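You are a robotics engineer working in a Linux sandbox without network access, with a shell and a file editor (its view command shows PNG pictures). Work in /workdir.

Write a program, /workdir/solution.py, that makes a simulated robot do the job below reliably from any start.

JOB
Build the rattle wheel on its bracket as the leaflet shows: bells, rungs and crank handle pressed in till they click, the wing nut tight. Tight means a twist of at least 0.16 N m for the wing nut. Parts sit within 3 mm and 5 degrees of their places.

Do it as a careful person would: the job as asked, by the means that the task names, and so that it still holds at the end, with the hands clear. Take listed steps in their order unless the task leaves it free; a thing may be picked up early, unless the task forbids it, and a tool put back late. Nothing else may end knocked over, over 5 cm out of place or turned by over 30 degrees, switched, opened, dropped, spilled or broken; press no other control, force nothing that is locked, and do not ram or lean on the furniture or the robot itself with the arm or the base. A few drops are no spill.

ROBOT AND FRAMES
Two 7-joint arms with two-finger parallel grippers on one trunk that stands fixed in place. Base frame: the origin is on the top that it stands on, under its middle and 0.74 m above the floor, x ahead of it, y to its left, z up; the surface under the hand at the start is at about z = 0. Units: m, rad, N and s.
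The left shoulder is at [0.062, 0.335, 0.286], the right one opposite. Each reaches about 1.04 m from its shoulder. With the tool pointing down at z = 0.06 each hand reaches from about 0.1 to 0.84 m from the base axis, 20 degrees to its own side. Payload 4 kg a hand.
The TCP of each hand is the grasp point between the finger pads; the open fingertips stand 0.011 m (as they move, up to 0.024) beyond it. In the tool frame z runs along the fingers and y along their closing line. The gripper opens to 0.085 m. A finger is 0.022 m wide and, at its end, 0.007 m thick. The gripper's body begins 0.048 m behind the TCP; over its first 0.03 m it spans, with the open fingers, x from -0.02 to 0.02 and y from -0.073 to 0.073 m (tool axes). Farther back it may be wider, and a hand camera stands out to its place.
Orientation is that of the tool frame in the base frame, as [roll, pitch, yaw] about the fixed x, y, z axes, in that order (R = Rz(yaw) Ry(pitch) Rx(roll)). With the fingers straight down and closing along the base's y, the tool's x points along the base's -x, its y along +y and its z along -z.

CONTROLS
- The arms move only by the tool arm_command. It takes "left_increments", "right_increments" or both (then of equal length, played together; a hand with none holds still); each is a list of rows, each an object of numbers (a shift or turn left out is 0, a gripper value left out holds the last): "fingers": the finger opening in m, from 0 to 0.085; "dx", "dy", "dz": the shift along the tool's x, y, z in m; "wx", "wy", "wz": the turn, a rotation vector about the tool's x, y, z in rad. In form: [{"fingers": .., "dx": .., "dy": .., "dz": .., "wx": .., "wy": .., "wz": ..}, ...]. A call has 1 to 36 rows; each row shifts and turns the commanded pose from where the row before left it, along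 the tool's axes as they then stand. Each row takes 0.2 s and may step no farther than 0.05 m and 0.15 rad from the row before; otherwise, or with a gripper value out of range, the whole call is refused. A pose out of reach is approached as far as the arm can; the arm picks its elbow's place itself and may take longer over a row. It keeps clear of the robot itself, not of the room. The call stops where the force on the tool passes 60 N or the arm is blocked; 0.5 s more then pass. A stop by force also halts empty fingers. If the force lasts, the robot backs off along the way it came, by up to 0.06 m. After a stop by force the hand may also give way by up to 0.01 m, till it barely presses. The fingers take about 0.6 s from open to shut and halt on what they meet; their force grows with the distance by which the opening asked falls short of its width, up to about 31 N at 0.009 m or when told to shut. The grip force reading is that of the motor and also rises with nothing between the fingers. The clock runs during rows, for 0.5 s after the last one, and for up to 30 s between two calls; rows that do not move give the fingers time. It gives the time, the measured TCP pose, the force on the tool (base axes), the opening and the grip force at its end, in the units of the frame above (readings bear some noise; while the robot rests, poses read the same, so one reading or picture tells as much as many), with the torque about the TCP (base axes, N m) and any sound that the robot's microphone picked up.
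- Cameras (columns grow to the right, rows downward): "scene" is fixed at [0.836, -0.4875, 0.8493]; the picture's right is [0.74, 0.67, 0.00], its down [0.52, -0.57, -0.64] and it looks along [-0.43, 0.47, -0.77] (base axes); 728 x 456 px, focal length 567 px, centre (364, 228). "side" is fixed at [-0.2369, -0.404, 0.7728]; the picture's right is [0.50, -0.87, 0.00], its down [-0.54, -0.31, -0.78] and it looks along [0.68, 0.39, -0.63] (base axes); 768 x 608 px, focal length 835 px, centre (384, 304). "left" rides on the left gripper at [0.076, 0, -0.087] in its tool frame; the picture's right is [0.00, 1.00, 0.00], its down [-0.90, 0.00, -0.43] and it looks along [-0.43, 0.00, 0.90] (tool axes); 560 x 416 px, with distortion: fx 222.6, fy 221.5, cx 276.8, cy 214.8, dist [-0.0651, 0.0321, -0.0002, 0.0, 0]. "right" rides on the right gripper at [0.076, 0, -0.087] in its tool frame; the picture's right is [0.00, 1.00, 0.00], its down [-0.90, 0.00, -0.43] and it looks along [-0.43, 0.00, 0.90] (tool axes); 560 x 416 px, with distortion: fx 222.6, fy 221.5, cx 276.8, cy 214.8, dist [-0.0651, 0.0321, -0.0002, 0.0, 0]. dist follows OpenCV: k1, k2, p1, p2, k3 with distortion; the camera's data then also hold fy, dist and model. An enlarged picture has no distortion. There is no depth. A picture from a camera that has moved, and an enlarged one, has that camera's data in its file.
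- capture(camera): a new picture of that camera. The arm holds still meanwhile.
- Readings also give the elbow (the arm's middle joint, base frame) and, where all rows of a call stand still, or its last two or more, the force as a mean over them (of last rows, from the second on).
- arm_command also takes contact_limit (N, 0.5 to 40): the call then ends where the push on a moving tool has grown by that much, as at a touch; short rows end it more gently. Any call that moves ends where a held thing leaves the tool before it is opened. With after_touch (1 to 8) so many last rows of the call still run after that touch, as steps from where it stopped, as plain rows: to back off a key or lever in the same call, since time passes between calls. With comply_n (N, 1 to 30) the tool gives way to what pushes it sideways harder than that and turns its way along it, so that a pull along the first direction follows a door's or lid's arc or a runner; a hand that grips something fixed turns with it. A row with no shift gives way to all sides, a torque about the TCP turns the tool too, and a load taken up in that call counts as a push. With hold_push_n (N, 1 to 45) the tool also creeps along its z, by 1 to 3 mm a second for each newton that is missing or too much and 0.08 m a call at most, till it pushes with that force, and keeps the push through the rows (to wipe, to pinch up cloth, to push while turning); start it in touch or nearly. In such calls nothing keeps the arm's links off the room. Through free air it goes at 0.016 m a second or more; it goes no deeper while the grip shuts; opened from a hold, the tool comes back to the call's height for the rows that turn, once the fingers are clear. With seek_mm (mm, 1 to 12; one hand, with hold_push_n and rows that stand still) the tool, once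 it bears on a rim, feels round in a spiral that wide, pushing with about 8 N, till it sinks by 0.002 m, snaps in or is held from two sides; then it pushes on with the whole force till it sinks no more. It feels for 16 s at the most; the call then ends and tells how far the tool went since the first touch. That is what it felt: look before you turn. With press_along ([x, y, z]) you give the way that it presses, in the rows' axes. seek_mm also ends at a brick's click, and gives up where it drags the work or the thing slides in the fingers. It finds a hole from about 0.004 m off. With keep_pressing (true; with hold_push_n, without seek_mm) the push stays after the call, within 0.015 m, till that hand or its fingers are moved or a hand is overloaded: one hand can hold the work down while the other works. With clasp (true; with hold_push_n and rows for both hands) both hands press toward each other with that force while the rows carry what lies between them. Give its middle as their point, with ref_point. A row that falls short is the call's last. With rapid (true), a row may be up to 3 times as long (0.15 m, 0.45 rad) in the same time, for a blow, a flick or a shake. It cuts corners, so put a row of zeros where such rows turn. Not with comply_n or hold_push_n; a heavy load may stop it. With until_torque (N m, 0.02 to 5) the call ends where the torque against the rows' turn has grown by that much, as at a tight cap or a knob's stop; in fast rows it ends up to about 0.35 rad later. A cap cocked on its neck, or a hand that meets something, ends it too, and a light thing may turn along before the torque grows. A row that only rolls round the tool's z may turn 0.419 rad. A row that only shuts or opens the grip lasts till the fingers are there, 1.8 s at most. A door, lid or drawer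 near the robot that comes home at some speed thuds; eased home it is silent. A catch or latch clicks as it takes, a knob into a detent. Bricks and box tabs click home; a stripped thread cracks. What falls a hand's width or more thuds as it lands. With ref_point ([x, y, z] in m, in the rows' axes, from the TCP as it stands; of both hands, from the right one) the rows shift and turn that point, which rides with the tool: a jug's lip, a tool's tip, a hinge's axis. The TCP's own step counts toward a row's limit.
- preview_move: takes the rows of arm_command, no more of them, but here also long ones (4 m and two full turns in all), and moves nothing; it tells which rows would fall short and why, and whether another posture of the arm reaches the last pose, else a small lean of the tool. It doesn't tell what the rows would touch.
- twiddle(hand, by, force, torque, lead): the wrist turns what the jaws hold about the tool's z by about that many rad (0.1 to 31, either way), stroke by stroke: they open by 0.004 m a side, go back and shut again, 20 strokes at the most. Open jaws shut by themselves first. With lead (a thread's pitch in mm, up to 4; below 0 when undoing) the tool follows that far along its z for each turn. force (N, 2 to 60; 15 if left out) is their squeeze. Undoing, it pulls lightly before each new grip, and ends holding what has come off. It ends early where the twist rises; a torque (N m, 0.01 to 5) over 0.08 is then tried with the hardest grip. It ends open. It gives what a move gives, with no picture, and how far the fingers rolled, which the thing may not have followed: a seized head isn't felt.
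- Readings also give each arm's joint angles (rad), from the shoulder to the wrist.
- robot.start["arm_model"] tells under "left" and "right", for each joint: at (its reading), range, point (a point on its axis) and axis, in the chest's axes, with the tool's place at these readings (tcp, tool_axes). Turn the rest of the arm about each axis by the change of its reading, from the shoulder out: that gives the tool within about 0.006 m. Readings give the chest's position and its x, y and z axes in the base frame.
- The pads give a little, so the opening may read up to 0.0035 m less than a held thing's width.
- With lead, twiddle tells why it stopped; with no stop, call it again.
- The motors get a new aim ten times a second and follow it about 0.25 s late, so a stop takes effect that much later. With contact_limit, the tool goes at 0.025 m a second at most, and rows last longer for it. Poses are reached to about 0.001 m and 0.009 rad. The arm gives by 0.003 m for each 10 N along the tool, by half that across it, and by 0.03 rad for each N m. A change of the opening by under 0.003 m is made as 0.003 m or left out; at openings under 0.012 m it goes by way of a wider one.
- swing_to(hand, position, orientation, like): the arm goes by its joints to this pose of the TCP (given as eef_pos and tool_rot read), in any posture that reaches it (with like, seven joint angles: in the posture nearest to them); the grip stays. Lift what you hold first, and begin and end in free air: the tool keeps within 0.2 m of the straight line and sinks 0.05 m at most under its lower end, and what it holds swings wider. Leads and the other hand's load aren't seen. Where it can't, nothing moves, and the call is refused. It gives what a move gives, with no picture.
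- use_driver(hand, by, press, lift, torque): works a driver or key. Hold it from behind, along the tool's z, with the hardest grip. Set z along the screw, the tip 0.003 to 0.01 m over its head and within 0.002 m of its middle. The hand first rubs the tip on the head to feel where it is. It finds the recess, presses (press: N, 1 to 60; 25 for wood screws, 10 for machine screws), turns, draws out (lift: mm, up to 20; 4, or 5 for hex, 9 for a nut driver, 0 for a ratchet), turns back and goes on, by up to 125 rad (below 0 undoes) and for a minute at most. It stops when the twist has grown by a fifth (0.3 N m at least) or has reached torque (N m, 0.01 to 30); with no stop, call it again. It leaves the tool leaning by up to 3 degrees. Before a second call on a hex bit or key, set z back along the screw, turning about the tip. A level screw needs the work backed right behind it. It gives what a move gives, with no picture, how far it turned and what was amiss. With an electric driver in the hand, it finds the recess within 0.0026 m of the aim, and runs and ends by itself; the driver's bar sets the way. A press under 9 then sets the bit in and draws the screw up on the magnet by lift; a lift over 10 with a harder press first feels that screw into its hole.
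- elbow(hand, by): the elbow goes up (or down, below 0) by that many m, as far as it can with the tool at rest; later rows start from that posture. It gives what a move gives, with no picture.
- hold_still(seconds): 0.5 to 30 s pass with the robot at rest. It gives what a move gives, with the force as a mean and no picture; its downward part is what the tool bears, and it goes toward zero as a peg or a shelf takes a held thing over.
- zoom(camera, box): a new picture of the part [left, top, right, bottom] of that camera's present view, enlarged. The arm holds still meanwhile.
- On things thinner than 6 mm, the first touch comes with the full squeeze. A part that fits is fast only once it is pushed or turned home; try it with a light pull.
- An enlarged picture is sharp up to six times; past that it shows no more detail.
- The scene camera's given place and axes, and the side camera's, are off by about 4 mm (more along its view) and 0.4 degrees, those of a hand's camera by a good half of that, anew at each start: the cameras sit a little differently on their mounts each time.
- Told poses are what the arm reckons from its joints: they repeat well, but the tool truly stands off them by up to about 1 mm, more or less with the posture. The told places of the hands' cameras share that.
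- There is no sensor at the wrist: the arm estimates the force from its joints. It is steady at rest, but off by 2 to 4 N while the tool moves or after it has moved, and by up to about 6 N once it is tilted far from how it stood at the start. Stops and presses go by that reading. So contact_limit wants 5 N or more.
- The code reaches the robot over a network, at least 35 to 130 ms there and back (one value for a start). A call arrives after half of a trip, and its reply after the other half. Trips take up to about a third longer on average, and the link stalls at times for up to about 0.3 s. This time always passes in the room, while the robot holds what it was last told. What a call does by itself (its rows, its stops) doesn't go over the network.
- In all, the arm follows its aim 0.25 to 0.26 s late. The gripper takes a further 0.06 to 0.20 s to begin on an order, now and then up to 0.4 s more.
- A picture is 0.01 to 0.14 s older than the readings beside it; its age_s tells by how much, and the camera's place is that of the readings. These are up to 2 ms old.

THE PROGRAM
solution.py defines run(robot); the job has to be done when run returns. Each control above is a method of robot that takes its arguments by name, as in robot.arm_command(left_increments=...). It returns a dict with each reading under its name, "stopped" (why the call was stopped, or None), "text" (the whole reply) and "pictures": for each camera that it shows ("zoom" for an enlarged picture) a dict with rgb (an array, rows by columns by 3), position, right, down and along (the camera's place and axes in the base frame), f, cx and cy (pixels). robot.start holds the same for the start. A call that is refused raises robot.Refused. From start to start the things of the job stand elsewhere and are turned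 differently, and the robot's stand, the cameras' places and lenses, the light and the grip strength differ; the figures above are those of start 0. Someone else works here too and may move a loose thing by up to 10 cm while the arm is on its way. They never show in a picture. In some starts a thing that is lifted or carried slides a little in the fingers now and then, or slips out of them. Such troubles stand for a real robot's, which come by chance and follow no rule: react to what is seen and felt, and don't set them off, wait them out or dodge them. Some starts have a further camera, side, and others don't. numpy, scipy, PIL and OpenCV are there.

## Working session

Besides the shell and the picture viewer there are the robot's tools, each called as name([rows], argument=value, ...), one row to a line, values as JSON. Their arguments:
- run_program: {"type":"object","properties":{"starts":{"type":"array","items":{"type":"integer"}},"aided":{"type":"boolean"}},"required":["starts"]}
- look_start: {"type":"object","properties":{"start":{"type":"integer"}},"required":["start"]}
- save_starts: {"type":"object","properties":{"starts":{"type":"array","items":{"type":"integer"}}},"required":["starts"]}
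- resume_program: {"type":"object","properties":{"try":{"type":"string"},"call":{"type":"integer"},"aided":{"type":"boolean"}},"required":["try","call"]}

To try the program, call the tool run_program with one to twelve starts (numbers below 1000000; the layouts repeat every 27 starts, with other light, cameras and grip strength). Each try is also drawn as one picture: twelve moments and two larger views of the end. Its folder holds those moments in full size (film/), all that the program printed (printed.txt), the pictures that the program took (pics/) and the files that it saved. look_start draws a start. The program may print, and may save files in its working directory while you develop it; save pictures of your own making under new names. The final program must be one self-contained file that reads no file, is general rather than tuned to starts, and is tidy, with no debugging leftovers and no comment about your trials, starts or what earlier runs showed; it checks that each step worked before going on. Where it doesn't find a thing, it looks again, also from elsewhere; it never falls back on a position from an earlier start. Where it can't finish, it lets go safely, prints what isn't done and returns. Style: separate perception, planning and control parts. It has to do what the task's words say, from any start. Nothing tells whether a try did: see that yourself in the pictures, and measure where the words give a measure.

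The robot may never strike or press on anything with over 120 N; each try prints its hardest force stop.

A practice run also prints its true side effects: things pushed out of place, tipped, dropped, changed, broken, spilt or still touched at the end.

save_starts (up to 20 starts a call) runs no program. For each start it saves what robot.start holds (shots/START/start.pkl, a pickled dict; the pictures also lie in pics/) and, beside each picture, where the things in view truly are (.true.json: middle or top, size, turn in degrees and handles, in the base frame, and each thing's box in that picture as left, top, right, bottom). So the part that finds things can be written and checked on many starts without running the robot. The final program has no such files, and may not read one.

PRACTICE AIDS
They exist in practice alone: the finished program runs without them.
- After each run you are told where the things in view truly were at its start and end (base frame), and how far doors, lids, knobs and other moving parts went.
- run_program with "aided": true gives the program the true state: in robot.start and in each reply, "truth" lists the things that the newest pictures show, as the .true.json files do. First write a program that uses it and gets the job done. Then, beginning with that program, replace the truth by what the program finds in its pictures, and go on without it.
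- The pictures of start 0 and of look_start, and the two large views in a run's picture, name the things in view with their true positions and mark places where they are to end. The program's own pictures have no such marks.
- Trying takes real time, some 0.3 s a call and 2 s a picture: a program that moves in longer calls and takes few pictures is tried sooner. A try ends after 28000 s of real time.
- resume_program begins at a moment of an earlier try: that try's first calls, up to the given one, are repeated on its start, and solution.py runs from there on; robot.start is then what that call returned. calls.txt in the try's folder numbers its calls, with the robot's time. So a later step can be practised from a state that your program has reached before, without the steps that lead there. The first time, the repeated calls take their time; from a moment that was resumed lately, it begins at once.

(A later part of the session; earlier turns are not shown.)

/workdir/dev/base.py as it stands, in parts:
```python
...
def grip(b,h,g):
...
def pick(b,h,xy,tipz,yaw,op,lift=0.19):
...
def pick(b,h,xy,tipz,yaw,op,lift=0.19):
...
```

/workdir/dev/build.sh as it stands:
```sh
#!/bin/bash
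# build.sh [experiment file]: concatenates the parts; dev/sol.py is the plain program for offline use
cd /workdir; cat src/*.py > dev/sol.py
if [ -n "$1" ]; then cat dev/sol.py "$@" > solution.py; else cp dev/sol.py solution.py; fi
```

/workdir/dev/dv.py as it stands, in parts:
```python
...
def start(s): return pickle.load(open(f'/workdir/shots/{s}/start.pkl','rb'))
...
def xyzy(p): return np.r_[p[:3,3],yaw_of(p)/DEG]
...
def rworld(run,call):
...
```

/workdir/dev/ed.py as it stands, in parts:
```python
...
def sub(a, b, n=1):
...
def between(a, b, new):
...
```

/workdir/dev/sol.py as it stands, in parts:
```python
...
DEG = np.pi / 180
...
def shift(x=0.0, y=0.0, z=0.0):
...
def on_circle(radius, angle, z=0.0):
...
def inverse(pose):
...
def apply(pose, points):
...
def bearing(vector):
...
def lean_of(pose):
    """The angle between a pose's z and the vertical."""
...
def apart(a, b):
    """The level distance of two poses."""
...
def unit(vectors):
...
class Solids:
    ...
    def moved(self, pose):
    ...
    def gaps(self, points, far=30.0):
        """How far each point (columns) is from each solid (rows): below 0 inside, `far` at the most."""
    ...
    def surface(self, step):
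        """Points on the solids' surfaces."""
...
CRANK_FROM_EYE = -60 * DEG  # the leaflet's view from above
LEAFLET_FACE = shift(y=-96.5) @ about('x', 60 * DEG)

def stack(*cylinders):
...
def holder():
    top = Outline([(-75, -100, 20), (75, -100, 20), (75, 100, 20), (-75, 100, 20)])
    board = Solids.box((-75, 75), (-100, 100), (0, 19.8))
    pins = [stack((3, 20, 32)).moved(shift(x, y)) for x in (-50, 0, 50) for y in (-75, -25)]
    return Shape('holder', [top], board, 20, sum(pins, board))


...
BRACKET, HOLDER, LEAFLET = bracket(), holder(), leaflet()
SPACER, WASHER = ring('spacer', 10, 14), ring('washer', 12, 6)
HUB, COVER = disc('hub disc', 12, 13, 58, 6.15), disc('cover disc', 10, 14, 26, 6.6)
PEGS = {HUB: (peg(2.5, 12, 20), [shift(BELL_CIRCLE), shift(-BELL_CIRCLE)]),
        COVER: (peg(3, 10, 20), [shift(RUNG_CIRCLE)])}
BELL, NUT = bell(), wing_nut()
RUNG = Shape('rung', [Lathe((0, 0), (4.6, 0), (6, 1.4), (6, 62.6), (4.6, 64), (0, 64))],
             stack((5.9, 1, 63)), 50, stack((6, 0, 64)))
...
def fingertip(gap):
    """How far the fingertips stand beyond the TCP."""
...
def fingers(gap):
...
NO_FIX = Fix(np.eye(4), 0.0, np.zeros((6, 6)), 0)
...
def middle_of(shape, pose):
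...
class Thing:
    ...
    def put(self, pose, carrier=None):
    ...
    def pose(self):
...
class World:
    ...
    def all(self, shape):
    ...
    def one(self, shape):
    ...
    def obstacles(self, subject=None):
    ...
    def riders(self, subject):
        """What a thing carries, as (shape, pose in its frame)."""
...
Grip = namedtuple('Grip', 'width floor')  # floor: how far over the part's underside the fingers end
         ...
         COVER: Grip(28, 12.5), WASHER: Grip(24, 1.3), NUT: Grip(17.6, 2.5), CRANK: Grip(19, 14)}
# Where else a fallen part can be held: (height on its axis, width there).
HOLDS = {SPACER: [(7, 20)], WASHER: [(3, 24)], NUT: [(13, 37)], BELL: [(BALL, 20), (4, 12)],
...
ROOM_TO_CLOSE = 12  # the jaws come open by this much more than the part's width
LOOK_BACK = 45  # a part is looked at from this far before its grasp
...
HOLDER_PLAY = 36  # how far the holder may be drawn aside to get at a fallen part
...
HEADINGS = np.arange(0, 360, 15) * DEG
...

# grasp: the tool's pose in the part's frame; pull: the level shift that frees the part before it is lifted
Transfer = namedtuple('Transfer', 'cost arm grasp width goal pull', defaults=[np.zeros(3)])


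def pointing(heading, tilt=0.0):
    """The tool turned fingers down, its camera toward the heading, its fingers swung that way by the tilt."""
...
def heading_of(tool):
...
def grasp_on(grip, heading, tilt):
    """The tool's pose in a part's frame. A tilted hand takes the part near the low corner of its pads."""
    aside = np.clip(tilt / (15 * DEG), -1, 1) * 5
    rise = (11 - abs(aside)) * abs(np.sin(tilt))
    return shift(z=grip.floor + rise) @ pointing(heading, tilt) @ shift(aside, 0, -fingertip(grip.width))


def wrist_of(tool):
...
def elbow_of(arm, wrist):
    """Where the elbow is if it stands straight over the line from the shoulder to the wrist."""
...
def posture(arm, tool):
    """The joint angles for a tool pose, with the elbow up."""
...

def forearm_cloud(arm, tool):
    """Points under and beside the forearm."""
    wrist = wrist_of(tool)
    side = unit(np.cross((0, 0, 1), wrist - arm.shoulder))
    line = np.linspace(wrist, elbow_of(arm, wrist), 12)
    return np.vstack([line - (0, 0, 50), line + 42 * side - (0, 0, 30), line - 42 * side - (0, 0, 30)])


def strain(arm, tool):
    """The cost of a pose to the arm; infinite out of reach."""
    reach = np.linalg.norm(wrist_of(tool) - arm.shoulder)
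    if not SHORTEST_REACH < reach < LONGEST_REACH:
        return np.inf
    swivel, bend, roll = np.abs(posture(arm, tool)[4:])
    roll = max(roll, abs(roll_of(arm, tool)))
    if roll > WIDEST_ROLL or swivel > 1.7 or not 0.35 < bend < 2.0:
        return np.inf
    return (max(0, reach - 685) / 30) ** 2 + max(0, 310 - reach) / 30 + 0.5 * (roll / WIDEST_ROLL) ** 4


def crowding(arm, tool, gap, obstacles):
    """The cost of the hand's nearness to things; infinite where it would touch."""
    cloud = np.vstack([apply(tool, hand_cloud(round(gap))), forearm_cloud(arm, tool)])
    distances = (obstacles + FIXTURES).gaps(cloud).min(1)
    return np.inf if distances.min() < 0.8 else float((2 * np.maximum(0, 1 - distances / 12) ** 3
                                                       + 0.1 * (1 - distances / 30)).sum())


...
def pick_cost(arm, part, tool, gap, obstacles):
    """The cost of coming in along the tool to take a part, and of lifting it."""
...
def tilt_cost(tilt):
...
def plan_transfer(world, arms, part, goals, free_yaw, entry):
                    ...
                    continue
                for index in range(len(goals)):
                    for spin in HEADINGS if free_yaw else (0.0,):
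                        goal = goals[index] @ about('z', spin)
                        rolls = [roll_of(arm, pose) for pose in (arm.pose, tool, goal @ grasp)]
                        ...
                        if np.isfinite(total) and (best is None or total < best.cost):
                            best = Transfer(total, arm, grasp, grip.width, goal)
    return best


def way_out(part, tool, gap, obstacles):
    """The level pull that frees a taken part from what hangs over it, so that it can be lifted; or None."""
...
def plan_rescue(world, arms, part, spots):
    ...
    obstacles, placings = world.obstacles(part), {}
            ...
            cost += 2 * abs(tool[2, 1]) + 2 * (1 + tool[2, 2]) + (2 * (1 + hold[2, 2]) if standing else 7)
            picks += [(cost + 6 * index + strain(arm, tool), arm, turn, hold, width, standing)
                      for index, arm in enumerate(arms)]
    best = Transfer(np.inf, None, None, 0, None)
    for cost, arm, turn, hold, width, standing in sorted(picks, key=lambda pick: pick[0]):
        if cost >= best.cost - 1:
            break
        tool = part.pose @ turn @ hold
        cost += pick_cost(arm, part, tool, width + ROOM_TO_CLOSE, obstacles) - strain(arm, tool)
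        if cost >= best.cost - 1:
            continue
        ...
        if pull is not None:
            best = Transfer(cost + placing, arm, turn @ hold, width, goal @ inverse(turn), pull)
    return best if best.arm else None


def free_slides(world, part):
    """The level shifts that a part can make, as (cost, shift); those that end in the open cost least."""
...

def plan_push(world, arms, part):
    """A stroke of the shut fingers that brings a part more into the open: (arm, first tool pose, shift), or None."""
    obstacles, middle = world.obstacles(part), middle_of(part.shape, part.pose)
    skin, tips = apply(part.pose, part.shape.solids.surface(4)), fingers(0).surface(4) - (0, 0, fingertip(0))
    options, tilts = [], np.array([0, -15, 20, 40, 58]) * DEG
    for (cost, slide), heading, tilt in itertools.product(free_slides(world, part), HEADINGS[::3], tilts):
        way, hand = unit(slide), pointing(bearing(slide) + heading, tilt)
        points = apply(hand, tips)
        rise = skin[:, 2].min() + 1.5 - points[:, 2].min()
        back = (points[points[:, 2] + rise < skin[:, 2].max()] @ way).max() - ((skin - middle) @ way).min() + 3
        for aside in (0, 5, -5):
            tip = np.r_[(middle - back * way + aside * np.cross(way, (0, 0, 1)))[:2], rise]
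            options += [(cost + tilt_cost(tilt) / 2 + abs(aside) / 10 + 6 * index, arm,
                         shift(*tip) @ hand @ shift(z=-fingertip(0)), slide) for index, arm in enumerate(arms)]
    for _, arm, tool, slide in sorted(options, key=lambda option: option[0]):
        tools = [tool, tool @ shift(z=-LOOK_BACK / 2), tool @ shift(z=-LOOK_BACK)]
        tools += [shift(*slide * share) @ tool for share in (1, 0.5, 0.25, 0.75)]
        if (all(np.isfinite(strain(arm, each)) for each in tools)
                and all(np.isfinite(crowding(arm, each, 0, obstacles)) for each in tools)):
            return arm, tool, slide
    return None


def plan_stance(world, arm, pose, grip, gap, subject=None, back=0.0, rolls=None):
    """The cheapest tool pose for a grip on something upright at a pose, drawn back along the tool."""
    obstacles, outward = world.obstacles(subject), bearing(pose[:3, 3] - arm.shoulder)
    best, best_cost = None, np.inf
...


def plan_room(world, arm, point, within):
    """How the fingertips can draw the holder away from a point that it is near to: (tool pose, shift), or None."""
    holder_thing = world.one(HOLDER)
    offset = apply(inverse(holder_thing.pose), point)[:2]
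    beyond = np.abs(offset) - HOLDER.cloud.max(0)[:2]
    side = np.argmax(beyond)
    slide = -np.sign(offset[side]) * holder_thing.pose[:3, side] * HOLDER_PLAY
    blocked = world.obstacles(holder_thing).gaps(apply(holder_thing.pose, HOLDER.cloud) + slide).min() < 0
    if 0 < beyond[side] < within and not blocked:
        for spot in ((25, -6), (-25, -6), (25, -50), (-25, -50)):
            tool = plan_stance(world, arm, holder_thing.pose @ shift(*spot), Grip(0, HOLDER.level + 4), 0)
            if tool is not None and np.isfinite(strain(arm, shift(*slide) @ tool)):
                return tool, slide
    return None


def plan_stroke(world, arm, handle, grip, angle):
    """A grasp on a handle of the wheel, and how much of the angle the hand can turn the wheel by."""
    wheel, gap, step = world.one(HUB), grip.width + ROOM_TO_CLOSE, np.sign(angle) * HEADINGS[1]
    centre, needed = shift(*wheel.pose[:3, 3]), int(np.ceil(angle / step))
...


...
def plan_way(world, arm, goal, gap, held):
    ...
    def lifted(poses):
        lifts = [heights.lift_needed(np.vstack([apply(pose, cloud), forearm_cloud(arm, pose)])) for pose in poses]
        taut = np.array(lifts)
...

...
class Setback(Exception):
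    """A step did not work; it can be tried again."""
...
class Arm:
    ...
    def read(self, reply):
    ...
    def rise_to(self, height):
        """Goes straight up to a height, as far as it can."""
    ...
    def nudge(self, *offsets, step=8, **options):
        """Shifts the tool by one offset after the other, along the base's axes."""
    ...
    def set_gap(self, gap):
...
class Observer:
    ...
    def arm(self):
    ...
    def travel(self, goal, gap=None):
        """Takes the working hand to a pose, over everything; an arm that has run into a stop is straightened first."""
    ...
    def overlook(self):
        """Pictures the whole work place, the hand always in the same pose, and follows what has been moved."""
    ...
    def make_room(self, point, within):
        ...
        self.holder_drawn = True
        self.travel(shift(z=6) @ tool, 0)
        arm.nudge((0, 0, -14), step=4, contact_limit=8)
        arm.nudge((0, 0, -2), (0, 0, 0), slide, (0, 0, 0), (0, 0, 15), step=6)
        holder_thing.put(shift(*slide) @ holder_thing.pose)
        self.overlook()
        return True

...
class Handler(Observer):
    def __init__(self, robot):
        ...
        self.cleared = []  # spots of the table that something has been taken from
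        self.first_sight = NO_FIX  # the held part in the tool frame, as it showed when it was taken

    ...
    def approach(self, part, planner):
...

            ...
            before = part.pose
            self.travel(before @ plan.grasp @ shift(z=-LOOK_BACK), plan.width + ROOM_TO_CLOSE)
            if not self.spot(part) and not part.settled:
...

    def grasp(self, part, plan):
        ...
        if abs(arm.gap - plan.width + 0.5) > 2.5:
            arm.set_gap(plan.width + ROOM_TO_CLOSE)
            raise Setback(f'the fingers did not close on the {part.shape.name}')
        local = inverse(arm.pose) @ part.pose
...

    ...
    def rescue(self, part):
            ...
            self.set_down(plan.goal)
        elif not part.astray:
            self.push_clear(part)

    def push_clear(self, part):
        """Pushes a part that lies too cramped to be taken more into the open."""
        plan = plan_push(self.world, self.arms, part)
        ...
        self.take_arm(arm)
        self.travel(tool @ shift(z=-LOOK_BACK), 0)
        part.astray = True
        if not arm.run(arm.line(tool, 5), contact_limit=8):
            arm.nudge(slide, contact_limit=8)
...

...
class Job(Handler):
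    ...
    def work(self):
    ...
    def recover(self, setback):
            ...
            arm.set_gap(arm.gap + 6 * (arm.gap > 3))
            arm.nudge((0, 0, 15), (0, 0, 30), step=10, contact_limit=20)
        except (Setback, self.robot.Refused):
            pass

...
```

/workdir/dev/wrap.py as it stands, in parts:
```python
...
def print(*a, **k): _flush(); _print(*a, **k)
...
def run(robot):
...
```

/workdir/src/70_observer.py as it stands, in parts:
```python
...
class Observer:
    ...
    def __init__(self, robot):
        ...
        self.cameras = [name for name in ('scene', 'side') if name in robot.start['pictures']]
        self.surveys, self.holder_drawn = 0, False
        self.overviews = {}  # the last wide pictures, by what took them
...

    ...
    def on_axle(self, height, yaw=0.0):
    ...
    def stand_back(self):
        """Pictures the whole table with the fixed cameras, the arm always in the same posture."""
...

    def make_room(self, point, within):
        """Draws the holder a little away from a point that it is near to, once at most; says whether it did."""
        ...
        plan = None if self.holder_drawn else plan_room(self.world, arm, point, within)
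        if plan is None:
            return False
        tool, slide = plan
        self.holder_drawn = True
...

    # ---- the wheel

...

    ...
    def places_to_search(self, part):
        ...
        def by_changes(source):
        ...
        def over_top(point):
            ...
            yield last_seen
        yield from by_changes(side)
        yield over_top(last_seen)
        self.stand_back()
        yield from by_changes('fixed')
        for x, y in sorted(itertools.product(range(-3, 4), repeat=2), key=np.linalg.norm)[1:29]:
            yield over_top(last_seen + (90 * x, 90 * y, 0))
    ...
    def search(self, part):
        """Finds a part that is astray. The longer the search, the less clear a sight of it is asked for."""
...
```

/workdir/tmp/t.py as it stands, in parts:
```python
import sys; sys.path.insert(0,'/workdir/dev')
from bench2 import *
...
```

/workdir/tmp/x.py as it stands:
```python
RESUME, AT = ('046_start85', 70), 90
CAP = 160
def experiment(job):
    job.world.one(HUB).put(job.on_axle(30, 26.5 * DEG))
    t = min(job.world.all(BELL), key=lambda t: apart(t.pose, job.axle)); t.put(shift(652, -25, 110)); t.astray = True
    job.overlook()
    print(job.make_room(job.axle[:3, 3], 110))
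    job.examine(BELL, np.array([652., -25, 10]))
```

resume_program(try="046_start85", call=90, aided=true)

```text
start 85: the program ran to its end; ended at 231 s after 17 calls; force stops 0; side effects: none; picture: runs/051_start85/film.png
truly, at the start (base frame, m): axle spacer middle [0.608, 0.027, 0.027], turned 96.0 degrees; hub disc middle [0.808, 0.091, 0.029], turned -88.0 degrees; cover disc middle [0.883, -0.093, 0.013], turned 153.0 degrees; nylon washer middle [0.558, 0.022, 0.029], turned 96.0 degrees; spool rung middle [0.617, -0.073, 0.037], turned 96.0 degrees; spool rung middle [0.622, -0.123, 0.037], turned 96.0 degrees; spool rung middle [0.568, -0.078, 0.037], turned 96.0 degrees; spool rung middle [0.572, -0.128, 0.037], turned 96.0 degrees; spool rung middle [0.518, -0.083, 0.037], turned 96.0 degrees; spool rung middle [0.523, -0.133, 0.037], turned 96.0 degrees; brass bell middle [0.612, -0.023, 0.034], turned 96.0 degrees; brass bell middle [0.563, -0.028, 0.034], turned 96.0 degrees; crank handle middle [0.513, -0.033, 0.035], turned 96.0 degrees; wing nut middle [0.508, 0.017, 0.03], turned -94.0 degrees; checked napkin middle [0.29, 0.08, 0.001], its own corners [[0.439, 0.23, 0.002], [0.14, 0.23, 0.0], [0.14, -0.07, 0.0], [0.44, -0.07, 0.0]], 100% lying open
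truly, at the end (base frame, m): hub disc middle [0.7, -0.015, 0.059], turned 176.0 degrees; cover disc middle [0.883, -0.093, 0.013], turned 153.0 degrees; nylon washer middle [0.556, 0.021, 0.029], turned 96.0 degrees; spool rung middle [0.615, -0.073, 0.037], turned 96.0 degrees; spool rung middle [0.62, -0.123, 0.037], turned 96.0 degrees; spool rung middle [0.566, -0.078, 0.037], turned 96.0 degrees; spool rung middle [0.571, -0.128, 0.037], turned 96.0 degrees; spool rung middle [0.516, -0.083, 0.037], turned 96.0 degrees; spool rung middle [0.521, -0.133, 0.037], turned 96.0 degrees; brass bell middle [0.654, -0.033, 0.009], turned 6.0 degrees; brass bell middle [0.562, -0.029, 0.034], turned 96.0 degrees; crank handle middle [0.515, -0.016, 0.029], turned 145.0 degrees; wing nut middle [0.506, 0.017, 0.03], turned -94.0 degrees; parts holder middle [0.563, -0.053, 0.016], turned -174.0 degrees; rattle wheel leaflet middle [0.684, -0.314, 0.133], turned 175.0 degrees; checked napkin middle [0.29, 0.08, 0.001], its own corners [[0.439, 0.23, 0.002], [0.14, 0.23, 0.0], [0.14, -0.07, 0.0], [0.44, -0.07, 0.0]], 100% lying open
True

[]
```

```bash
cd /workdir; W=150 dev/lg 051_start85 0 | head -30
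```

```text
  #91 190s r (647.6 -83.8 236.2 h105 t12.2) n13  F[0.5, 0.3, 0.8] Tz-0.10 g85.3 q7 1.52  
      true wheel hub 206
    locate holder pic[1] (566.8 -52.2 -1.0 y-174.3 l0.0) sup 0.86 n355 d[-0.2 -0.6  0.   0.   0.   0.1]
    locate cover disc pic[1] (885.9 -92.9 0.0 y3.1 l0.0) sup 0.93 n120 d[ 1.9 -1.1  0.   0.   0.  -0.1]
    fit hub disc pic[2] (701.6 -14.6 30.2 y26.5 l0.0) sup 0.96 n573 d[1.  0.5 1.3 0.  0.  0. ]
  #94 196s r (537.6 -48.6 54.4 h-44 t20.3) n24  F[0.9, -0.6, 0.0] Tz0.06 g0.0 q7 -1.12  
  #95 198s r (537.5 -48.2 46.7 h-44 t20.3) n4 contact=8 F[0.4, -0.7, 0.4] Tz0.09 g0.0 q7 -1.12 TOUCH4 
  #96 201s r (502.2 -51.3 59.9 h-44 t20.3) n12  F[0.9, -0.8, -1.1] Tz0.00 g0.0 q7 -1.14  
  #97 206s r (647.9 -84.5 235.5 h106 t12.2) n25  F[0.9, -0.6, 0.9] Tz0.07 g85.3 q7 1.52  
    locate holder pic[3] (529.4 -56.3 -1.0 y-174.2 l0.0) sup 0.38 n364 d[ 1.5 -0.2  0.   0.   0.   0.2]
    find holder [('0.88', '(564.4 -53.2 0.0 y-174.3 l0.0)')] ['0.88', '0.88', '0.14']  5.7s
    locate cover disc pic[3] (885.6 -93.2 0.0 y3.2 l0.0) sup 0.93 n118 d[ 1.6 -1.5  0.   0.   0.  -0. ]
    fit hub disc pic[6] (701.3 -14.9 29.3 y26.6 l0.0) sup 0.95 n573 d[0.6 0.4 0.3 0.  0.  0.1]
True
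  #102 220s r (639.5 -47.1 124.2 h-120 t-21.8) n34  F[0.4, 0.0, 1.0] Tz0.14 g85.3 q7 -1.86  
  #104 228s r (639.6 -3.4 124.0 h120 t-22.1) n33  F[1.2, -0.6, 0.0] Tz-0.09 g85.3 q7 1.43  
  #106 231s r (627.1 -24.8 123.8 h-180 t-22.1) n9  F[1.8, -0.9, -0.8] Tz0.13 g85.3 q7 2.30  
    find_part bell pic[7, 8, 9] at [652. -25.  10.] -> (672.3 -32.5 6.0 y-136.9 l77.7) sup 0.76 n101 ev 3.1 13.2s
      truth brass bell [654. -33.   9.] yaw 6.0 tilt 77
```

```bash
cd /workdir; cat > tmp/e.py <<'E'
import sys; sys.path.insert(0,'/workdir/dev')
from ed import *
between("def plan_room(","def plan_stroke(",'''def plan_room(world, arm, point, within):
    """How to draw the holder by a bare pin away from a point that it is near to: (tool pose, shift), or None."""
    holder_thing = world.one(HOLDER)
    offset = apply(inverse(holder_thing.pose), point)[:2]
    beyond = np.abs(offset) - HOLDER.cloud.max(0)[:2]
    side = np.argmax(beyond)
    slide = -np.sign(offset[side]) * holder_thing.pose[:3, side] * HOLDER_PLAY
    blocked = world.obstacles(holder_thing).gaps(apply(holder_thing.pose, HOLDER.cloud) + slide).min() < 0
    if blocked or not 0 < beyond[side] < within:
        return None
    for pin in sorted(HOLDER_PINS, key=lambda each: abs(each[1 - side, 3])):
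        if all(apart(pin, place) > 15 for _, place in world.riders(holder_thing)):
            tool = plan_stance(world, arm, holder_thing.pose @ pin, PIN_GRIP, PIN_GRIP.width + ROOM_TO_CLOSE + 4)
            if tool is not None and np.isfinite(strain(arm, shift(*slide) @ tool)):
                return tool, slide
    return None


''')
between("        self.travel(shift(z=6) @ tool, 0)\n        arm.nudge((0, 0, -14)","        self.overlook()\n        return True",'''        self.travel(shift(z=15) @ tool, PIN_GRIP.width + ROOM_TO_CLOSE + 4)
        arm.nudge((0, 0, -15), step=5, contact_limit=8)
        arm.set_gap(0)
        arm.nudge(slide, contact_limit=20)
        arm.set_gap(PIN_GRIP.width + ROOM_TO_CLOSE)
        arm.rise_to(arm.pose[2, 3] + 70)
''')
sub("""    pins = [stack((3, 20, 32)).moved(shift(x, y)) for x in (-50, 0, 50) for y in (-75, -25)]
""","""    pins = [stack((3, 0, 12)).moved(place) for place in HOLDER_PINS]
""")
sub("""LEAFLET_FACE = shift""","""HOLDER_PINS = [shift(x, y, 20) for x in (-50, 0, 50) for y in (-75, -25)]
LEAFLET_FACE = shift""")
sub("""# Where else a fallen""","""PIN_GRIP = Grip(4, 4)
# Where else a fallen""")
E
python tmp/e.py; dev/build.sh tmp/x.py dev/wrap.py
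```

```text
(no output)
```

resume_program(try="046_start85", call=90, aided=true)

```text
start 85: the program ran to its end; ended at 225 s after 20 calls; force stops 0; side effects: none; picture: runs/052_start85/film.png
truly, at the start (base frame, m): axle spacer middle [0.608, 0.027, 0.027], turned 96.0 degrees; hub disc middle [0.808, 0.091, 0.029], turned -88.0 degrees; cover disc middle [0.883, -0.093, 0.013], turned 153.0 degrees; nylon washer middle [0.558, 0.022, 0.029], turned 96.0 degrees; spool rung middle [0.617, -0.073, 0.037], turned 96.0 degrees; spool rung middle [0.622, -0.123, 0.037], turned 96.0 degrees; spool rung middle [0.568, -0.078, 0.037], turned 96.0 degrees; spool rung middle [0.572, -0.128, 0.037], turned 96.0 degrees; spool rung middle [0.518, -0.083, 0.037], turned 96.0 degrees; spool rung middle [0.523, -0.133, 0.037], turned 96.0 degrees; brass bell middle [0.612, -0.023, 0.034], turned 96.0 degrees; brass bell middle [0.563, -0.028, 0.034], turned 96.0 degrees; crank handle middle [0.513, -0.033, 0.035], turned 96.0 degrees; wing nut middle [0.508, 0.017, 0.03], turned -94.0 degrees; checked napkin middle [0.29, 0.08, 0.001], its own corners [[0.439, 0.23, 0.002], [0.14, 0.23, 0.0], [0.14, -0.07, 0.0], [0.44, -0.07, 0.0]], 100% lying open
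truly, at the end (base frame, m): hub disc middle [0.7, -0.015, 0.059], turned 176.0 degrees; cover disc middle [0.883, -0.093, 0.013], turned 153.0 degrees; nylon washer middle [0.516, 0.011, 0.029], turned 103.0 degrees; spool rung middle [0.588, -0.075, 0.037], turned 103.0 degrees; spool rung middle [0.599, -0.124, 0.037], turned 103.0 degrees; spool rung middle [0.539, -0.087, 0.037], turned 103.0 degrees; spool rung middle [0.55, -0.135, 0.037], turned 103.0 degrees; spool rung middle [0.49, -0.098, 0.037], turned 103.0 degrees; spool rung middle [0.502, -0.147, 0.037], turned 103.0 degrees; brass bell middle [0.654, -0.033, 0.009], turned 6.0 degrees; brass bell middle [0.528, -0.038, 0.034], turned 103.0 degrees; crank handle middle [0.479, -0.049, 0.035], turned 103.0 degrees; wing nut middle [0.468, -0.001, 0.03], turned -87.0 degrees; parts holder middle [0.533, -0.062, 0.016], turned -167.0 degrees; rattle wheel leaflet middle [0.684, -0.314, 0.133], turned 175.0 degrees; checked napkin middle [0.29, 0.08, 0.001], its own corners [[0.439, 0.23, 0.002], [0.14, 0.23, 0.0], [0.14, -0.07, 0.0], [0.44, -0.07, 0.0]], 100% lying open
True

[]
```

```bash
cd /workdir; W=150 dev/lg 052_start85 0 | tail -n +6 | head -30
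```

```text
  #94 193s r (613.6 -23.3 62.0 h89 t0.2) n9  F[0.1, -0.1, 0.2] Tz-0.07 g20.1 q7 1.09  
  #95 194s r (613.2 -23.7 47.1 h89 t0.2) n4 contact=8 F[0.9, -0.6, 0.5] Tz-0.05 g20.1 q7 1.10  
  #96 195s r (613.2 -23.7 47.0 h89 t0.2) n1  F[1.3, -0.4, 0.4] Tz-0.06 g4.0 q7 1.10  
  #97 197s r (577.8 -27.0 47.3 h89 t0.1) n5 contact=20 F[1.8, -0.5, 0.1] Tz0.02 g4.0 q7 1.07  
  #98 198s r (577.7 -27.0 47.2 h89 t0.2) n1  F[1.0, -0.9, 0.4] Tz0.01 g16.1 q7 1.07  
  #99 200s r (577.6 -27.0 117.8 h89 t0.1) n3  F[0.6, -0.2, -0.2] Tz-0.06 g16.1 q7 1.06  
  #100 201s r (647.1 -84.0 236.0 h105 t11.8) n6  F[-0.2, 0.3, 0.5] Tz0.08 g85.3 q7 1.52  
    locate holder pic[3] (576.2 -56.7 -1.0 y-173.7 l0.0) sup 0.33 n349 d[-9.2  4.8  0.   0.   0.   0.7]
    find holder [('0.94', '(534.7 -61.9 0.0 y-166.8 l0.0)')] ['0.94', '0.93', '0.18']  5.7s
    locate cover disc pic[3] (886.3 -93.7 0.0 y3.0 l0.0) sup 0.92 n121 d[ 2.2 -2.   0.   0.   0.  -0.2]
    fit hub disc pic[6] (702.0 -14.9 30.0 y26.4 l0.0) sup 0.95 n571 d[ 1.2  0.   1.1  0.   0.  -0.1]
True
  #105 216s r (639.7 -46.0 123.5 h-120 t-22.0) n34  F[0.0, -0.8, 0.6] Tz0.10 g85.3 q7 -1.84  
  #107 224s r (630.6 -11.5 123.6 h150 t-21.9) n35  F[1.4, -0.9, -0.6] Tz-0.01 g85.3 q7 1.82  
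  #109 225s r (627.4 -24.8 123.9 h180 t-21.9) n5  F[-0.1, -1.6, -0.3] Tz0.19 g85.3 q7 2.31  
    find_part bell pic[7, 8, 9] at [652. -25.  10.] -> (655.3 -19.6 5.8 y-109.2 l76.9) sup 0.78 n142 ev 3.9 12.7s
      truth brass bell [654. -33.   9.] yaw 6.0 tilt 77
```

```bash
cd /workdir; cat > tmp/e.py <<'E'
import sys; sys.path.insert(0,'/workdir/dev')
from ed import *
# thin parts under a tilted hand
sub("""    aside = np.clip(tilt / (15 * DEG), -1, 1) * 5
    rise = (11 - abs(aside)) * abs(np.sin(tilt))
    return shift(z=grip.floor + rise) @ pointing(heading, tilt) @ shift(aside, 0, -fingertip(grip.width))
""","""    slope = max(abs(np.sin(tilt)), 1e-9)
    rise = min((11 - 5 * min(abs(tilt) / (15 * DEG), 1)) * slope, 1.7 * grip.floor)
    aside = np.sign(tilt) * (11 - rise / slope)
    return shift(z=grip.floor + rise) @ pointing(heading, tilt) @ shift(aside, 0, -fingertip(grip.width))
""")
# swung elbow
between("def forearm_cloud(","def strain(",'''def arm_cloud(arm, tool):
    """Points under and beside the forearm. A hand that leans far aside may swing the elbow out the other way."""
    wrist = wrist_of(tool)
    side, elbow = unit(np.cross((0, 0, 1), wrist - arm.shoulder)), elbow_of(arm, wrist)
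    line, swivel = np.linspace(wrist, elbow, 12), abs(posture(arm, tool)[4])
    if swivel > 0.8:
        swing = unit(wrist - arm.shoulder) * np.sign(tool[:3, 2] @ side) * min(swivel, 1.1)
        swung = arm.shoulder + Rotation.from_rotvec(swing).apply(elbow - arm.shoulder)
        line = np.vstack([line, np.linspace(wrist, swung, 12), np.linspace(swung, arm.shoulder, 12)[:7]])
    return np.vstack([line - (0, 0, 50), line + 42 * side - (0, 0, 30), line - 42 * side - (0, 0, 30)])


''')
sub("forearm_cloud(arm, tool)])","arm_cloud(arm, tool)])")
sub("forearm_cloud(arm, pose)])","arm_cloud(arm, pose)])")
# narrower opening; way out for upright loose parts
sub("""# grasp: the tool's pose in the part's frame; pull: the level shift that frees the part before it is lifted
Transfer = namedtuple('Transfer', 'cost arm grasp width goal pull', defaults=[np.zeros(3)])
""","""# grasp: the tool's pose in the part's frame; gap: the opening that the jaws come with;
# pull: the level shift that frees the part before it is lifted
Transfer = namedtuple('Transfer', 'cost arm grasp width gap goal pull', defaults=[np.zeros(3)])
""")
sub("""                            best = Transfer(total, arm, grasp, grip.width, goal)
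    return best
""","""                            best = Transfer(total, arm, grasp, grip.width, gap, goal)
    if best and part.carrier is None and part.shape not in PEGS:
        pull = way_out(part, part.pose @ best.grasp, grip.width, obstacles)
        return None if pull is None else best._replace(pull=pull)
    return best
""")
sub("""            picks += [(cost + 6 * index + strain(arm, tool), arm, turn, hold, width, standing)
                      for index, arm in enumerate(arms)]
    best = Transfer(np.inf, None, None, 0, None)
    for cost, arm, turn, hold, width, standing in sorted(picks, key=lambda pick: pick[0]):
        if cost >= best.cost - 1:
            break
        tool = part.pose @ turn @ hold
        cost += pick_cost(arm, part, tool, width + ROOM_TO_CLOSE, obstacles) - strain(arm, tool)
""","""            for index, arm in enumerate(arms):
                least = cost + 6 * index + strain(arm, tool)
                picks += [(least + risk, arm, turn, hold, width, width + room, standing)
                          for risk, room in ((0, ROOM_TO_CLOSE), (3, ROOM_TO_CLOSE / 2))]
    best = Transfer(np.inf, None, None, 0, 0, None)
    for cost, arm, turn, hold, width, gap, standing in sorted(picks, key=lambda pick: pick[0]):
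        if cost >= best.cost - 1:
            break
        tool = part.pose @ turn @ hold
        cost += pick_cost(arm, part, tool, gap, obstacles) - strain(arm, tool)
""")
sub("Transfer(cost + placing, arm, turn @ hold, width, goal @ inverse(turn), pull)","Transfer(cost + placing, arm, turn @ hold, width, gap, goal @ inverse(turn), pull)")
sub("shift(z=-LOOK_BACK), plan.width + ROOM_TO_CLOSE)","shift(z=-LOOK_BACK), plan.gap)")
sub("            arm.set_gap(plan.width + ROOM_TO_CLOSE)\n","            arm.set_gap(plan.gap)\n")
# retreat along the tool
sub("""            arm.nudge((0, 0, 15), (0, 0, 30), step=10, contact_limit=20)
""","""            arm.run(arm.line(arm.aim @ shift(z=-LOOK_BACK), 10), contact_limit=20)
""")
# make room
sub("""        elif not part.astray:
            self.push_clear(part)
""","""        elif not part.astray:
            part.astray = True
            if not self.make_room(middle_of(part.shape, part.pose)):
                self.push_clear(part)
""")
sub("""        if plan is None:
            part.astray = True
            raise Setback(f'no way to get at""","""        if plan is None:
            raise Setback(f'no way to get at""")
sub("""        self.travel(tool @ shift(z=-LOOK_BACK), 0)
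        part.astray = True
""","""        self.travel(tool @ shift(z=-LOOK_BACK), 0)
""")
import re
p='/workdir/src/70_observer.py'; s=open(p).read(); i=s.index("    def make_room("); j=s.index("    # ---- the wheel")
s=s[:i]+s[j:]; s=s.replace("self.surveys, self.holder_drawn = 0, False","self.surveys = 0"); open(p,'w').write(s)
sub("""    def push_clear(self, part):""",'''    def make_room(self, point):
        """Draws the holder a little away from a point beside it, once at most; says whether it did."""
        arm, gap = self.arm, PIN_GRIP.width + ROOM_TO_CLOSE
        plan = None if self.holder_drawn else plan_room(self.world, arm, point)
        if plan:
            tool, slide = plan
            self.travel(shift(z=15) @ tool, gap)
            arm.nudge((0, 0, -15), step=5, contact_limit=8)
            arm.set_gap(0)
            self.holder_drawn = True
            arm.nudge(slide, contact_limit=20)
            arm.set_gap(gap)
            arm.rise_to(arm.pose[2, 3] + 70)
        return bool(plan)

    def push_clear(self, part):''')
sub("""        self.first_sight = NO_FIX""","""        self.holder_drawn = False  # the holder has been drawn aside
        self.first_sight = NO_FIX""")
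sub("""def plan_room(world, arm, point, within):
    \"\"\"How to draw the holder by a bare pin away from a point that it is near to:""","""def plan_room(world, arm, point):
    \"\"\"How to draw the holder by a bare pin away from a point beside it:""")
sub("not 0 < beyond[side] < within:","not 0 < beyond[side] < 35 or point[2] > HOLDER.height:")
sub("PIN_GRIP.width + ROOM_TO_CLOSE + 4)","PIN_GRIP.width + ROOM_TO_CLOSE)")
sub("PIN_GRIP = Grip(4, 4)","PIN_GRIP = Grip(6, 4)")
# search under the rim and at earlier finds
sub("""        yield from by_changes(side)
        yield over_top(last_seen)
        self.stand_back()
        yield from by_changes('fixed')
""","""        rim = [apply(self.axle @ on_circle(50, angle), (0, 0, 14)) for angle in HEADINGS[::3] if world.one(HUB).mounted]
        rim.sort(key=lambda point: np.linalg.norm(point - last_seen))
        yield from by_changes(side)
        yield from part.finds[::-1] + [over_top(last_seen)] + rim[:1]
        self.stand_back()
        yield from by_changes('fixed') + rim[1:]
""")
E
python tmp/e.py; awk 'length>120' src/*.py
cat > tmp/x.py <<'E'
import os as _os, re as _re
_k = int(_re.search(r'start(\d+)', _os.getcwd()).group(1))
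RESUME, AT, _S, _P = {85: (('046_start85', 70), 90, BELL, (652, -25, 110)), 83: (('046_start83', 175), 187, RUNG, (414, -24, 82)), 86: (('046_start86', 394), 406, WASHER, (458, 24, 130))}[_k]
CAP = AT + 300
def experiment(job):
    if _k == 85: job.world.one(HUB).put(job.on_axle(30, 26.5 * DEG))
    t = min([t for t in job.world.all(_S) if not t.mounted], key=lambda t: apart(t.pose, job.axle)); t.put(shift(*_P)); t.astray = True
    del job.steps[1:]
    job.work()
E
dev/build.sh tmp/x.py dev/wrap.py; W=130 dev/lg 046_start86 402 407 | head
```

```text
  #402 604s r (577.6 -187.3 50.9 h39 t-0.2) n1  F[-0.6, 0.6, 0.7] Tz0.11 g23.2 q7 0.48  
    fit washer pic[138] (577.7 -187.3 25.7 y24.4 l0.0) sup 0.61 n300 d[ 0.1 -0.   0.   0.   0.   0. ]
      in hand, expected (577.6 -187.3 25.7 y24.4 l0.0)
      truth nylon washer [ 577. -187.   29.] yaw -66.0 tilt 0
  #404 608s r (428.9 -17.4 161.3 h82 t-0.3) n20  F[-1.3, 0.3, -0.3] Tz-0.17 g0.0 q7 0.65 stopped in row 15 (right hand): the held 
washer on the axle: the washer slipped out of the fingers
  #405 608s r (429.0 -17.4 161.3 h82 t0.0) n1  F[-1.0, 0.0, -0.3] Tz-0.19 g0.0 q7 0.65  
  #406 611s r (428.6 -17.5 206.6 h82 t0.0) n6 contact=20 F[-0.9, 0.3, -0.6] Tz-0.16 g0.0 q7 0.66  
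  #407 613s r (438.6 -90.5 237.3 h48 t12.1) n7  F[-1.7, -0.8, 0.9] Tz-0.12 g85.3 q7 0.35  
    locate holder pic[139] (546.6 -120.0 -0.3 y24.5 l0.0) sup 0.82 n180 d[-0.5 -1.1  0.   0.   0.   0.1]
```

resume_program(try="046_start85", call=90, aided=true)

```text
start 85: the program ran to its end; ended at 1352 s after 300 calls; force stops 0; side effects: none; picture: runs/053_start85/film.png
truly, at the start (base frame, m): axle spacer middle [0.608, 0.027, 0.027], turned 96.0 degrees; hub disc middle [0.808, 0.091, 0.029], turned -88.0 degrees; cover disc middle [0.883, -0.093, 0.013], turned 153.0 degrees; nylon washer middle [0.558, 0.022, 0.029], turned 96.0 degrees; spool rung middle [0.617, -0.073, 0.037], turned 96.0 degrees; spool rung middle [0.622, -0.123, 0.037], turned 96.0 degrees; spool rung middle [0.568, -0.078, 0.037], turned 96.0 degrees; spool rung middle [0.572, -0.128, 0.037], turned 96.0 degrees; spool rung middle [0.518, -0.083, 0.037], turned 96.0 degrees; spool rung middle [0.523, -0.133, 0.037], turned 96.0 degrees; brass bell middle [0.612, -0.023, 0.034], turned 96.0 degrees; brass bell middle [0.563, -0.028, 0.034], turned 96.0 degrees; crank handle middle [0.513, -0.033, 0.035], turned 96.0 degrees; wing nut middle [0.508, 0.017, 0.03], turned -94.0 degrees; checked napkin middle [0.29, 0.08, 0.001], its own corners [[0.439, 0.23, 0.002], [0.14, 0.23, 0.0], [0.14, -0.07, 0.0], [0.44, -0.07, 0.0]], 100% lying open
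truly, at the end (base frame, m): hub disc middle [0.7, -0.015, 0.059], turned 176.0 degrees; cover disc middle [0.918, -0.158, 0.013], turned 153.0 degrees; nylon washer middle [0.517, 0.011, 0.029], turned 103.0 degrees; spool rung middle [0.587, -0.076, 0.037], turned 102.0 degrees; spool rung middle [0.598, -0.124, 0.037], turned 102.0 degrees; spool rung middle [0.539, -0.086, 0.037], turned 102.0 degrees; spool rung middle [0.549, -0.135, 0.037], turned 103.0 degrees; spool rung middle [0.49, -0.097, 0.037], turned 102.0 degrees; spool rung middle [0.501, -0.146, 0.037], turned 103.0 degrees; brass bell middle [0.654, -0.033, 0.009], turned 6.0 degrees; brass bell middle [0.528, -0.038, 0.034], turned 103.0 degrees; crank handle middle [0.479, -0.048, 0.035], turned 103.0 degrees; wing nut middle [0.468, 0.0, 0.03], turned -88.0 degrees; parts holder middle [0.533, -0.062, 0.016], turned -168.0 degrees; rattle wheel leaflet middle [0.684, -0.314, 0.133], turned 175.0 degrees
bell 1 pressed in: no way to get at the bell
Traceback (most recent call last):
SystemError: call cap

[]
```

```bash
cd /workdir; W=150 dev/lg 053_start85 0 | grep -v -E "locate (holder|cover)|swing_to|true wheel|fit hub|truth" | grep -v -E "^  #[0-9]+ [0-9]+s . .* g8[45]" | head -50
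```

```text
    fit bell pic[3] (678.1 -26.9 41.7 y26.5 l0.0) sup 0.13 n37 d[-0.6 -0.3 -0.4  0.   0.   0. ] best of 2, first 0.03
    find_part bell pic[4, 5, 6] at [652. -25.  50.] -> (652.5 -55.1 41.7 y-79.9 l148.6) sup 0.37 n107 ev -0.8 14.0s
    find_part bell pic[7, 8, 9] at [651. -16.  13.] -> (655.0 -20.0 5.4 y-85.3 l74.4) sup 0.80 n94 ev 3.4 10.9s
    plan_transfer -> None 0.9s
    plan_transfer -> None 0.9s
    plan_rescue -> None 3.6s
  #110 262s r (614.2 -23.6 61.3 h89 t0.1) n9  F[0.9, -0.3, 0.5] Tz0.16 g18.0 q7 1.01  
  #111 264s r (614.2 -23.3 46.8 h89 t0.1) n4 contact=8 F[1.3, 0.0, 1.2] Tz0.22 g18.0 q7 1.01  
  #112 265s r (614.2 -23.2 47.0 h89 t0.1) n1  F[1.3, -0.1, 1.2] Tz0.19 g4.0 q7 1.01  
  #113 267s r (578.0 -26.4 47.0 h89 t0.1) n5 contact=20 F[0.7, 0.0, 0.6] Tz0.04 g4.0 q7 0.97  
  #114 268s r (578.0 -26.4 46.9 h89 t0.1) n1  F[0.4, -0.2, 0.5] Tz0.03 g18.0 q7 0.97  
  #115 269s r (578.1 -27.0 117.1 h89 t0.1) n3  F[0.4, -0.9, 0.3] Tz0.03 g18.0 q7 0.98  
    find holder [('0.94', '(534.4 -61.8 0.0 y-167.7 l0.0)')] ['0.94', '0.93', '0.12']  4.5s
    fit bell pic[16] (677.6 -26.8 40.9 y26.4 l0.0) sup 0.16 n37 d[-0.5  0.2 -0.6  0.   0.   0. ] best of 2, first 0.02
    find_part bell pic[17, 18, 19] at [655. -33.   9.] -> (655.1 -19.8 6.0 y-79.7 l76.8) sup 0.79 n133 ev 3.9 9.0s
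    plan_rescue -> None 3.0s
    plan_push -> None 16.5s
bell 1 pressed in: no way to get at the bell
    fit bell pic[22] (677.4 -26.8 41.3 y26.3 l0.0) sup 0.13 n37 d[-0.6  0.  -0.6  0.   0.   0. ] best of 2, first 0.03
    find_part bell pic[23, 24, 25] at [656. -33.   9.] -> (655.2 -19.7 6.2 y-64.9 l77.2) sup 0.79 n132 ev 4.0 7.9s
    leads [[828.0, -136.0, 8.0], [918.0, -167.0, 8.0], [775.0, -361.0, 8.0], [562.0, -421.0, 8.0], [1035.0, -244.0, 8.0]] 
    find_part bell pic[26, 27, 28] at [ 828. -136.    8.] -> (886.3 -103.6 20.9 y167.6 l57.1) sup 0.33 n145 ev -1.4 9.7s
    find_part bell pic[29, 30, 31] at [ 918. -167.    8.] -> (927.1 -155.3 -0.3 y20.9 l3.6) sup 0.38 n183 ev -0.9 9.0s
    find_part bell pic[33, 34, 35] at [ 562. -421.    8.] -> (549.6 -365.0 3.2 y-30.8 l76.8) sup 0.34 n231 ev -1.7 9.5s
    find_part bell pic[36, 37, 38] at [656. -33.  50.] -> (667.5 -30.3 7.8 y-107.9 l75.3) sup 0.41 n71 ev -0.3 9.7s
    find_part bell pic[41, 42, 43] at [666.  20.  13.] -> (659.9 -20.2 5.5 y-92.2 l68.8) sup 0.70 n88 ev 2.3 9.1s
    find_part bell pic[44, 45, 46] at [656. -33.  11.] -> (655.2 -19.7 6.1 y-65.9 l76.7) sup 0.81 n143 ev 4.3 9.7s
    find_part bell pic[47, 48, 49] at [701. -66.  13.] -> (676.9 -73.4 10.4 y-138.5 l81.6) sup 0.28 n168 ev -2.3 9.7s
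    find_part bell pic[50, 51, 52] at [701.  34.  13.] -> (666.5 74.3 0.4 y-42.7 l34.5) sup 0.30 n128 ev -1.7 8.7s
    find_part bell pic[53, 54, 55] at [736. -51.  13.] -> (739.1 -48.7 15.3 y121.0 l115.3) sup 0.27 n94 ev -1.7 10.0s
    find_part bell pic[56, 57, 58] at [736.  20.  13.] -> (726.9 58.6 6.9 y27.1 l51.4) sup 0.21 n97 ev -2.4 9.4s
    find_part bell pic[59, 60, 61] at [751. -15.  13.] -> (0.0 0.0 0.0 y0.0 l0.0) sup 0.00 n0 ev -0.0 8.4s
    find_part bell pic[62, 63, 64] at [566. -33.  26.] -> (579.0 -94.4 34.2 y98.0 l73.8) sup 0.30 n150 ev -1.9 9.7s
    find_part bell pic[65, 66, 67] at [ 656. -123.    8.] -> (619.4 -141.7 3.1 y50.2 l74.1) sup 0.27 n150 ev -2.2 11.2s
    find_part bell pic[68, 69, 70] at [656.  57.   8.] -> (662.3 20.3 26.1 y64.2 l80.2) sup 0.30 n90 ev -1.5 9.4s
    find_part bell pic[71, 72, 73] at [746. -33.  50.] -> (761.8 -29.8 8.4 y-22.8 l75.5) sup 0.23 n110 ev -2.3 10.4s
    claim_edges -> None 0.8s
    find_part bell pic[74, 75, 76] at [ 566. -123.   26.] -> (526.2 -167.7 16.0 y4.5 l4.9) sup 0.27 n130 ev -2.1 9.6s
    find_part bell pic[77, 78, 79] at [566.  57.   8.] -> (516.4 8.7 23.1 y29.8 l59.2) sup 0.36 n148 ev -1.1 12.0s
    find_part bell pic[80, 81, 82] at [ 746. -123.    8.] -> (680.2 -84.0 47.3 y177.3 l104.4) sup 0.29 n213 ev -2.3 10.7s
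    find_part bell pic[83, 84, 85] at [746.  57.   8.] -> (744.0 50.1 6.9 y-92.5 l78.3) sup 0.27 n98 ev -1.8 8.8s
    find_part bell pic[86, 87, 88] at [476. -33.  26.] -> (470.7 3.4 16.5 y-1.8 l4.1) sup 0.44 n119 ev -0.1 10.1s
    find_part bell pic[89, 90, 91] at [ 656. -213.   11.] -> (711.9 -240.5 43.0 y-167.4 l74.6) sup 0.34 n95 ev -1.1 8.2s
    find_part bell pic[92, 93, 94] at [656. 147.   8.] -> (730.6 118.4 11.5 y25.0 l97.5) sup 0.20 n208 ev -3.6 9.4s
    find_part bell pic[95, 96, 97] at [836. -33.   8.] -> (876.5 -42.4 -0.0 y56.5 l30.5) sup 0.21 n144 ev -2.9 9.8s
    find_part bell pic[98, 99, 100] at [ 476. -123.   26.] -> (440.9 -83.1 -1.4 y-1.1 l5.3) sup 0.26 n198 ev -2.7 9.8s
    find_part bell pic[101, 102, 103] at [476.  57.   8.] -> (408.4 -14.6 16.6 y-100.2 l101.5) sup 0.36 n128 ev -1.0 10.2s
    find_part bell pic[104, 105, 106] at [ 566. -213.   23.] -> (582.9 -233.2 48.8 y100.8 l73.5) sup 0.36 n217 ev -1.3 11.0s
    find_part bell pic[107, 108, 109] at [566. 147.   8.] -> (499.3 125.2 9.4 y10.7 l81.3) sup 0.18 n230 ev -4.1 11.0s
    find_part bell pic[110, 111, 112] at [ 746. -213.    8.] -> (0.0 0.0 0.0 y0.0 l0.0) sup 0.00 n0 ev -0.0 9.0s
```

```bash
cd /workdir; cat > tmp/e.py <<'E'
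import sys; sys.path.insert(0,'/workdir/dev')
from ed import *
between("def plan_push(","def plan_stance(",'''def plan_push(world, arms, part):
    """A stroke of the shut fingers that brings a part more into the open: (arm, first tool pose, shift), or None."""
    obstacles, middle = world.obstacles(part), middle_of(part.shape, part.pose)
    obstacles = obstacles.within(middle, 320)
    skin, tips = apply(part.pose, part.shape.solids.surface(4)), fingers(0).surface(5) - (0, 0, fingertip(0))
    options, tilts = [], np.array([0, -15, 20, 40, 50, 58]) * DEG
    for (cost, slide), heading, tilt in itertools.product(free_slides(world, part), HEADINGS[::2], tilts):
        way, hand = unit(slide), pointing(bearing(slide) + heading, tilt)
        points = apply(hand, tips)
        rise = skin[:, 2].min() + 1.5 - points[:, 2].min()
        back = (points[points[:, 2] + rise < skin[:, 2].max()] @ way).max() - ((skin - middle) @ way).min() + 3
        for aside in (0, 5, -5, 9, -9):
            tip = np.r_[(middle - back * way + aside * np.cross(way, (0, 0, 1)))[:2], rise]
            options.append((cost + tilt_cost(tilt) / 2 + (aside / 5) ** 2, shift(*tip) @ hand, slide))
    for arm, (_, tip, slide) in itertools.product(arms, sorted(options, key=lambda option: option[0])):
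        ends = [shift(*slide * share) @ tip for share in np.linspace(0, 1, 5)]
        if all(obstacles.gaps(apply(end, tips[tips[:, 2] > -45]), 1).min() > 0.8 for end in ends):
            tool = tip @ shift(z=-fingertip(0))
            tools = [end @ shift(z=-fingertip(0)) for end in ends] + [tool @ shift(z=-LOOK_BACK * k) for k in (0.5, 1)]
            if (all(np.isfinite(strain(arm, each)) for each in tools)
                    and all(np.isfinite(crowding(arm, each, 0, world.obstacles(part))) for each in tools)):
                return arm, tool, slide
    return None


''')
sub("""    obstacles = obstacles.within(middle, 320)
""","")
sub("crowding(arm, each, 0, world.obstacles(part))","crowding(arm, each, 0, obstacles)")
E
python tmp/e.py; dev/build.sh; ls runs/053_start85/*.pkl; cat > tmp/t.py <<'E'
import sys; sys.path.insert(0,'/workdir/dev')
from dv import *
w=rworld('053_start85',391); t=[t for t in w.things if t.astray][0]; print(xyzy(t.pose),lean_of(t.pose)/DEG)
print([(round(c,1),s.round()) for c,s in free_slides(w,t)])
t0=time.time(); r=plan_push(w,w.arms,t); print(time.time()-t0, r and (r[0].side,r[1][:3,3],heading_of(r[1])/DEG,180-lean_of(r[1])/DEG,r[2]))
E
python tmp/t.py
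```

```text
runs/053_start85/state_391.pkl
runs/053_start85/views.pklTraceback (most recent call last):
  File "/workdir/tmp/t.py", line 3, in <module>
    w=rworld('053_start85',391); t=[t for t in w.things if t.astray][0]; print(xyzy(t.pose),lean_of(t.pose)/DEG)
                                   ~~~~~~~~~~~~~~~~~~~~~~~~~~~~~~~~~^^^
IndexError: list index out of range
```

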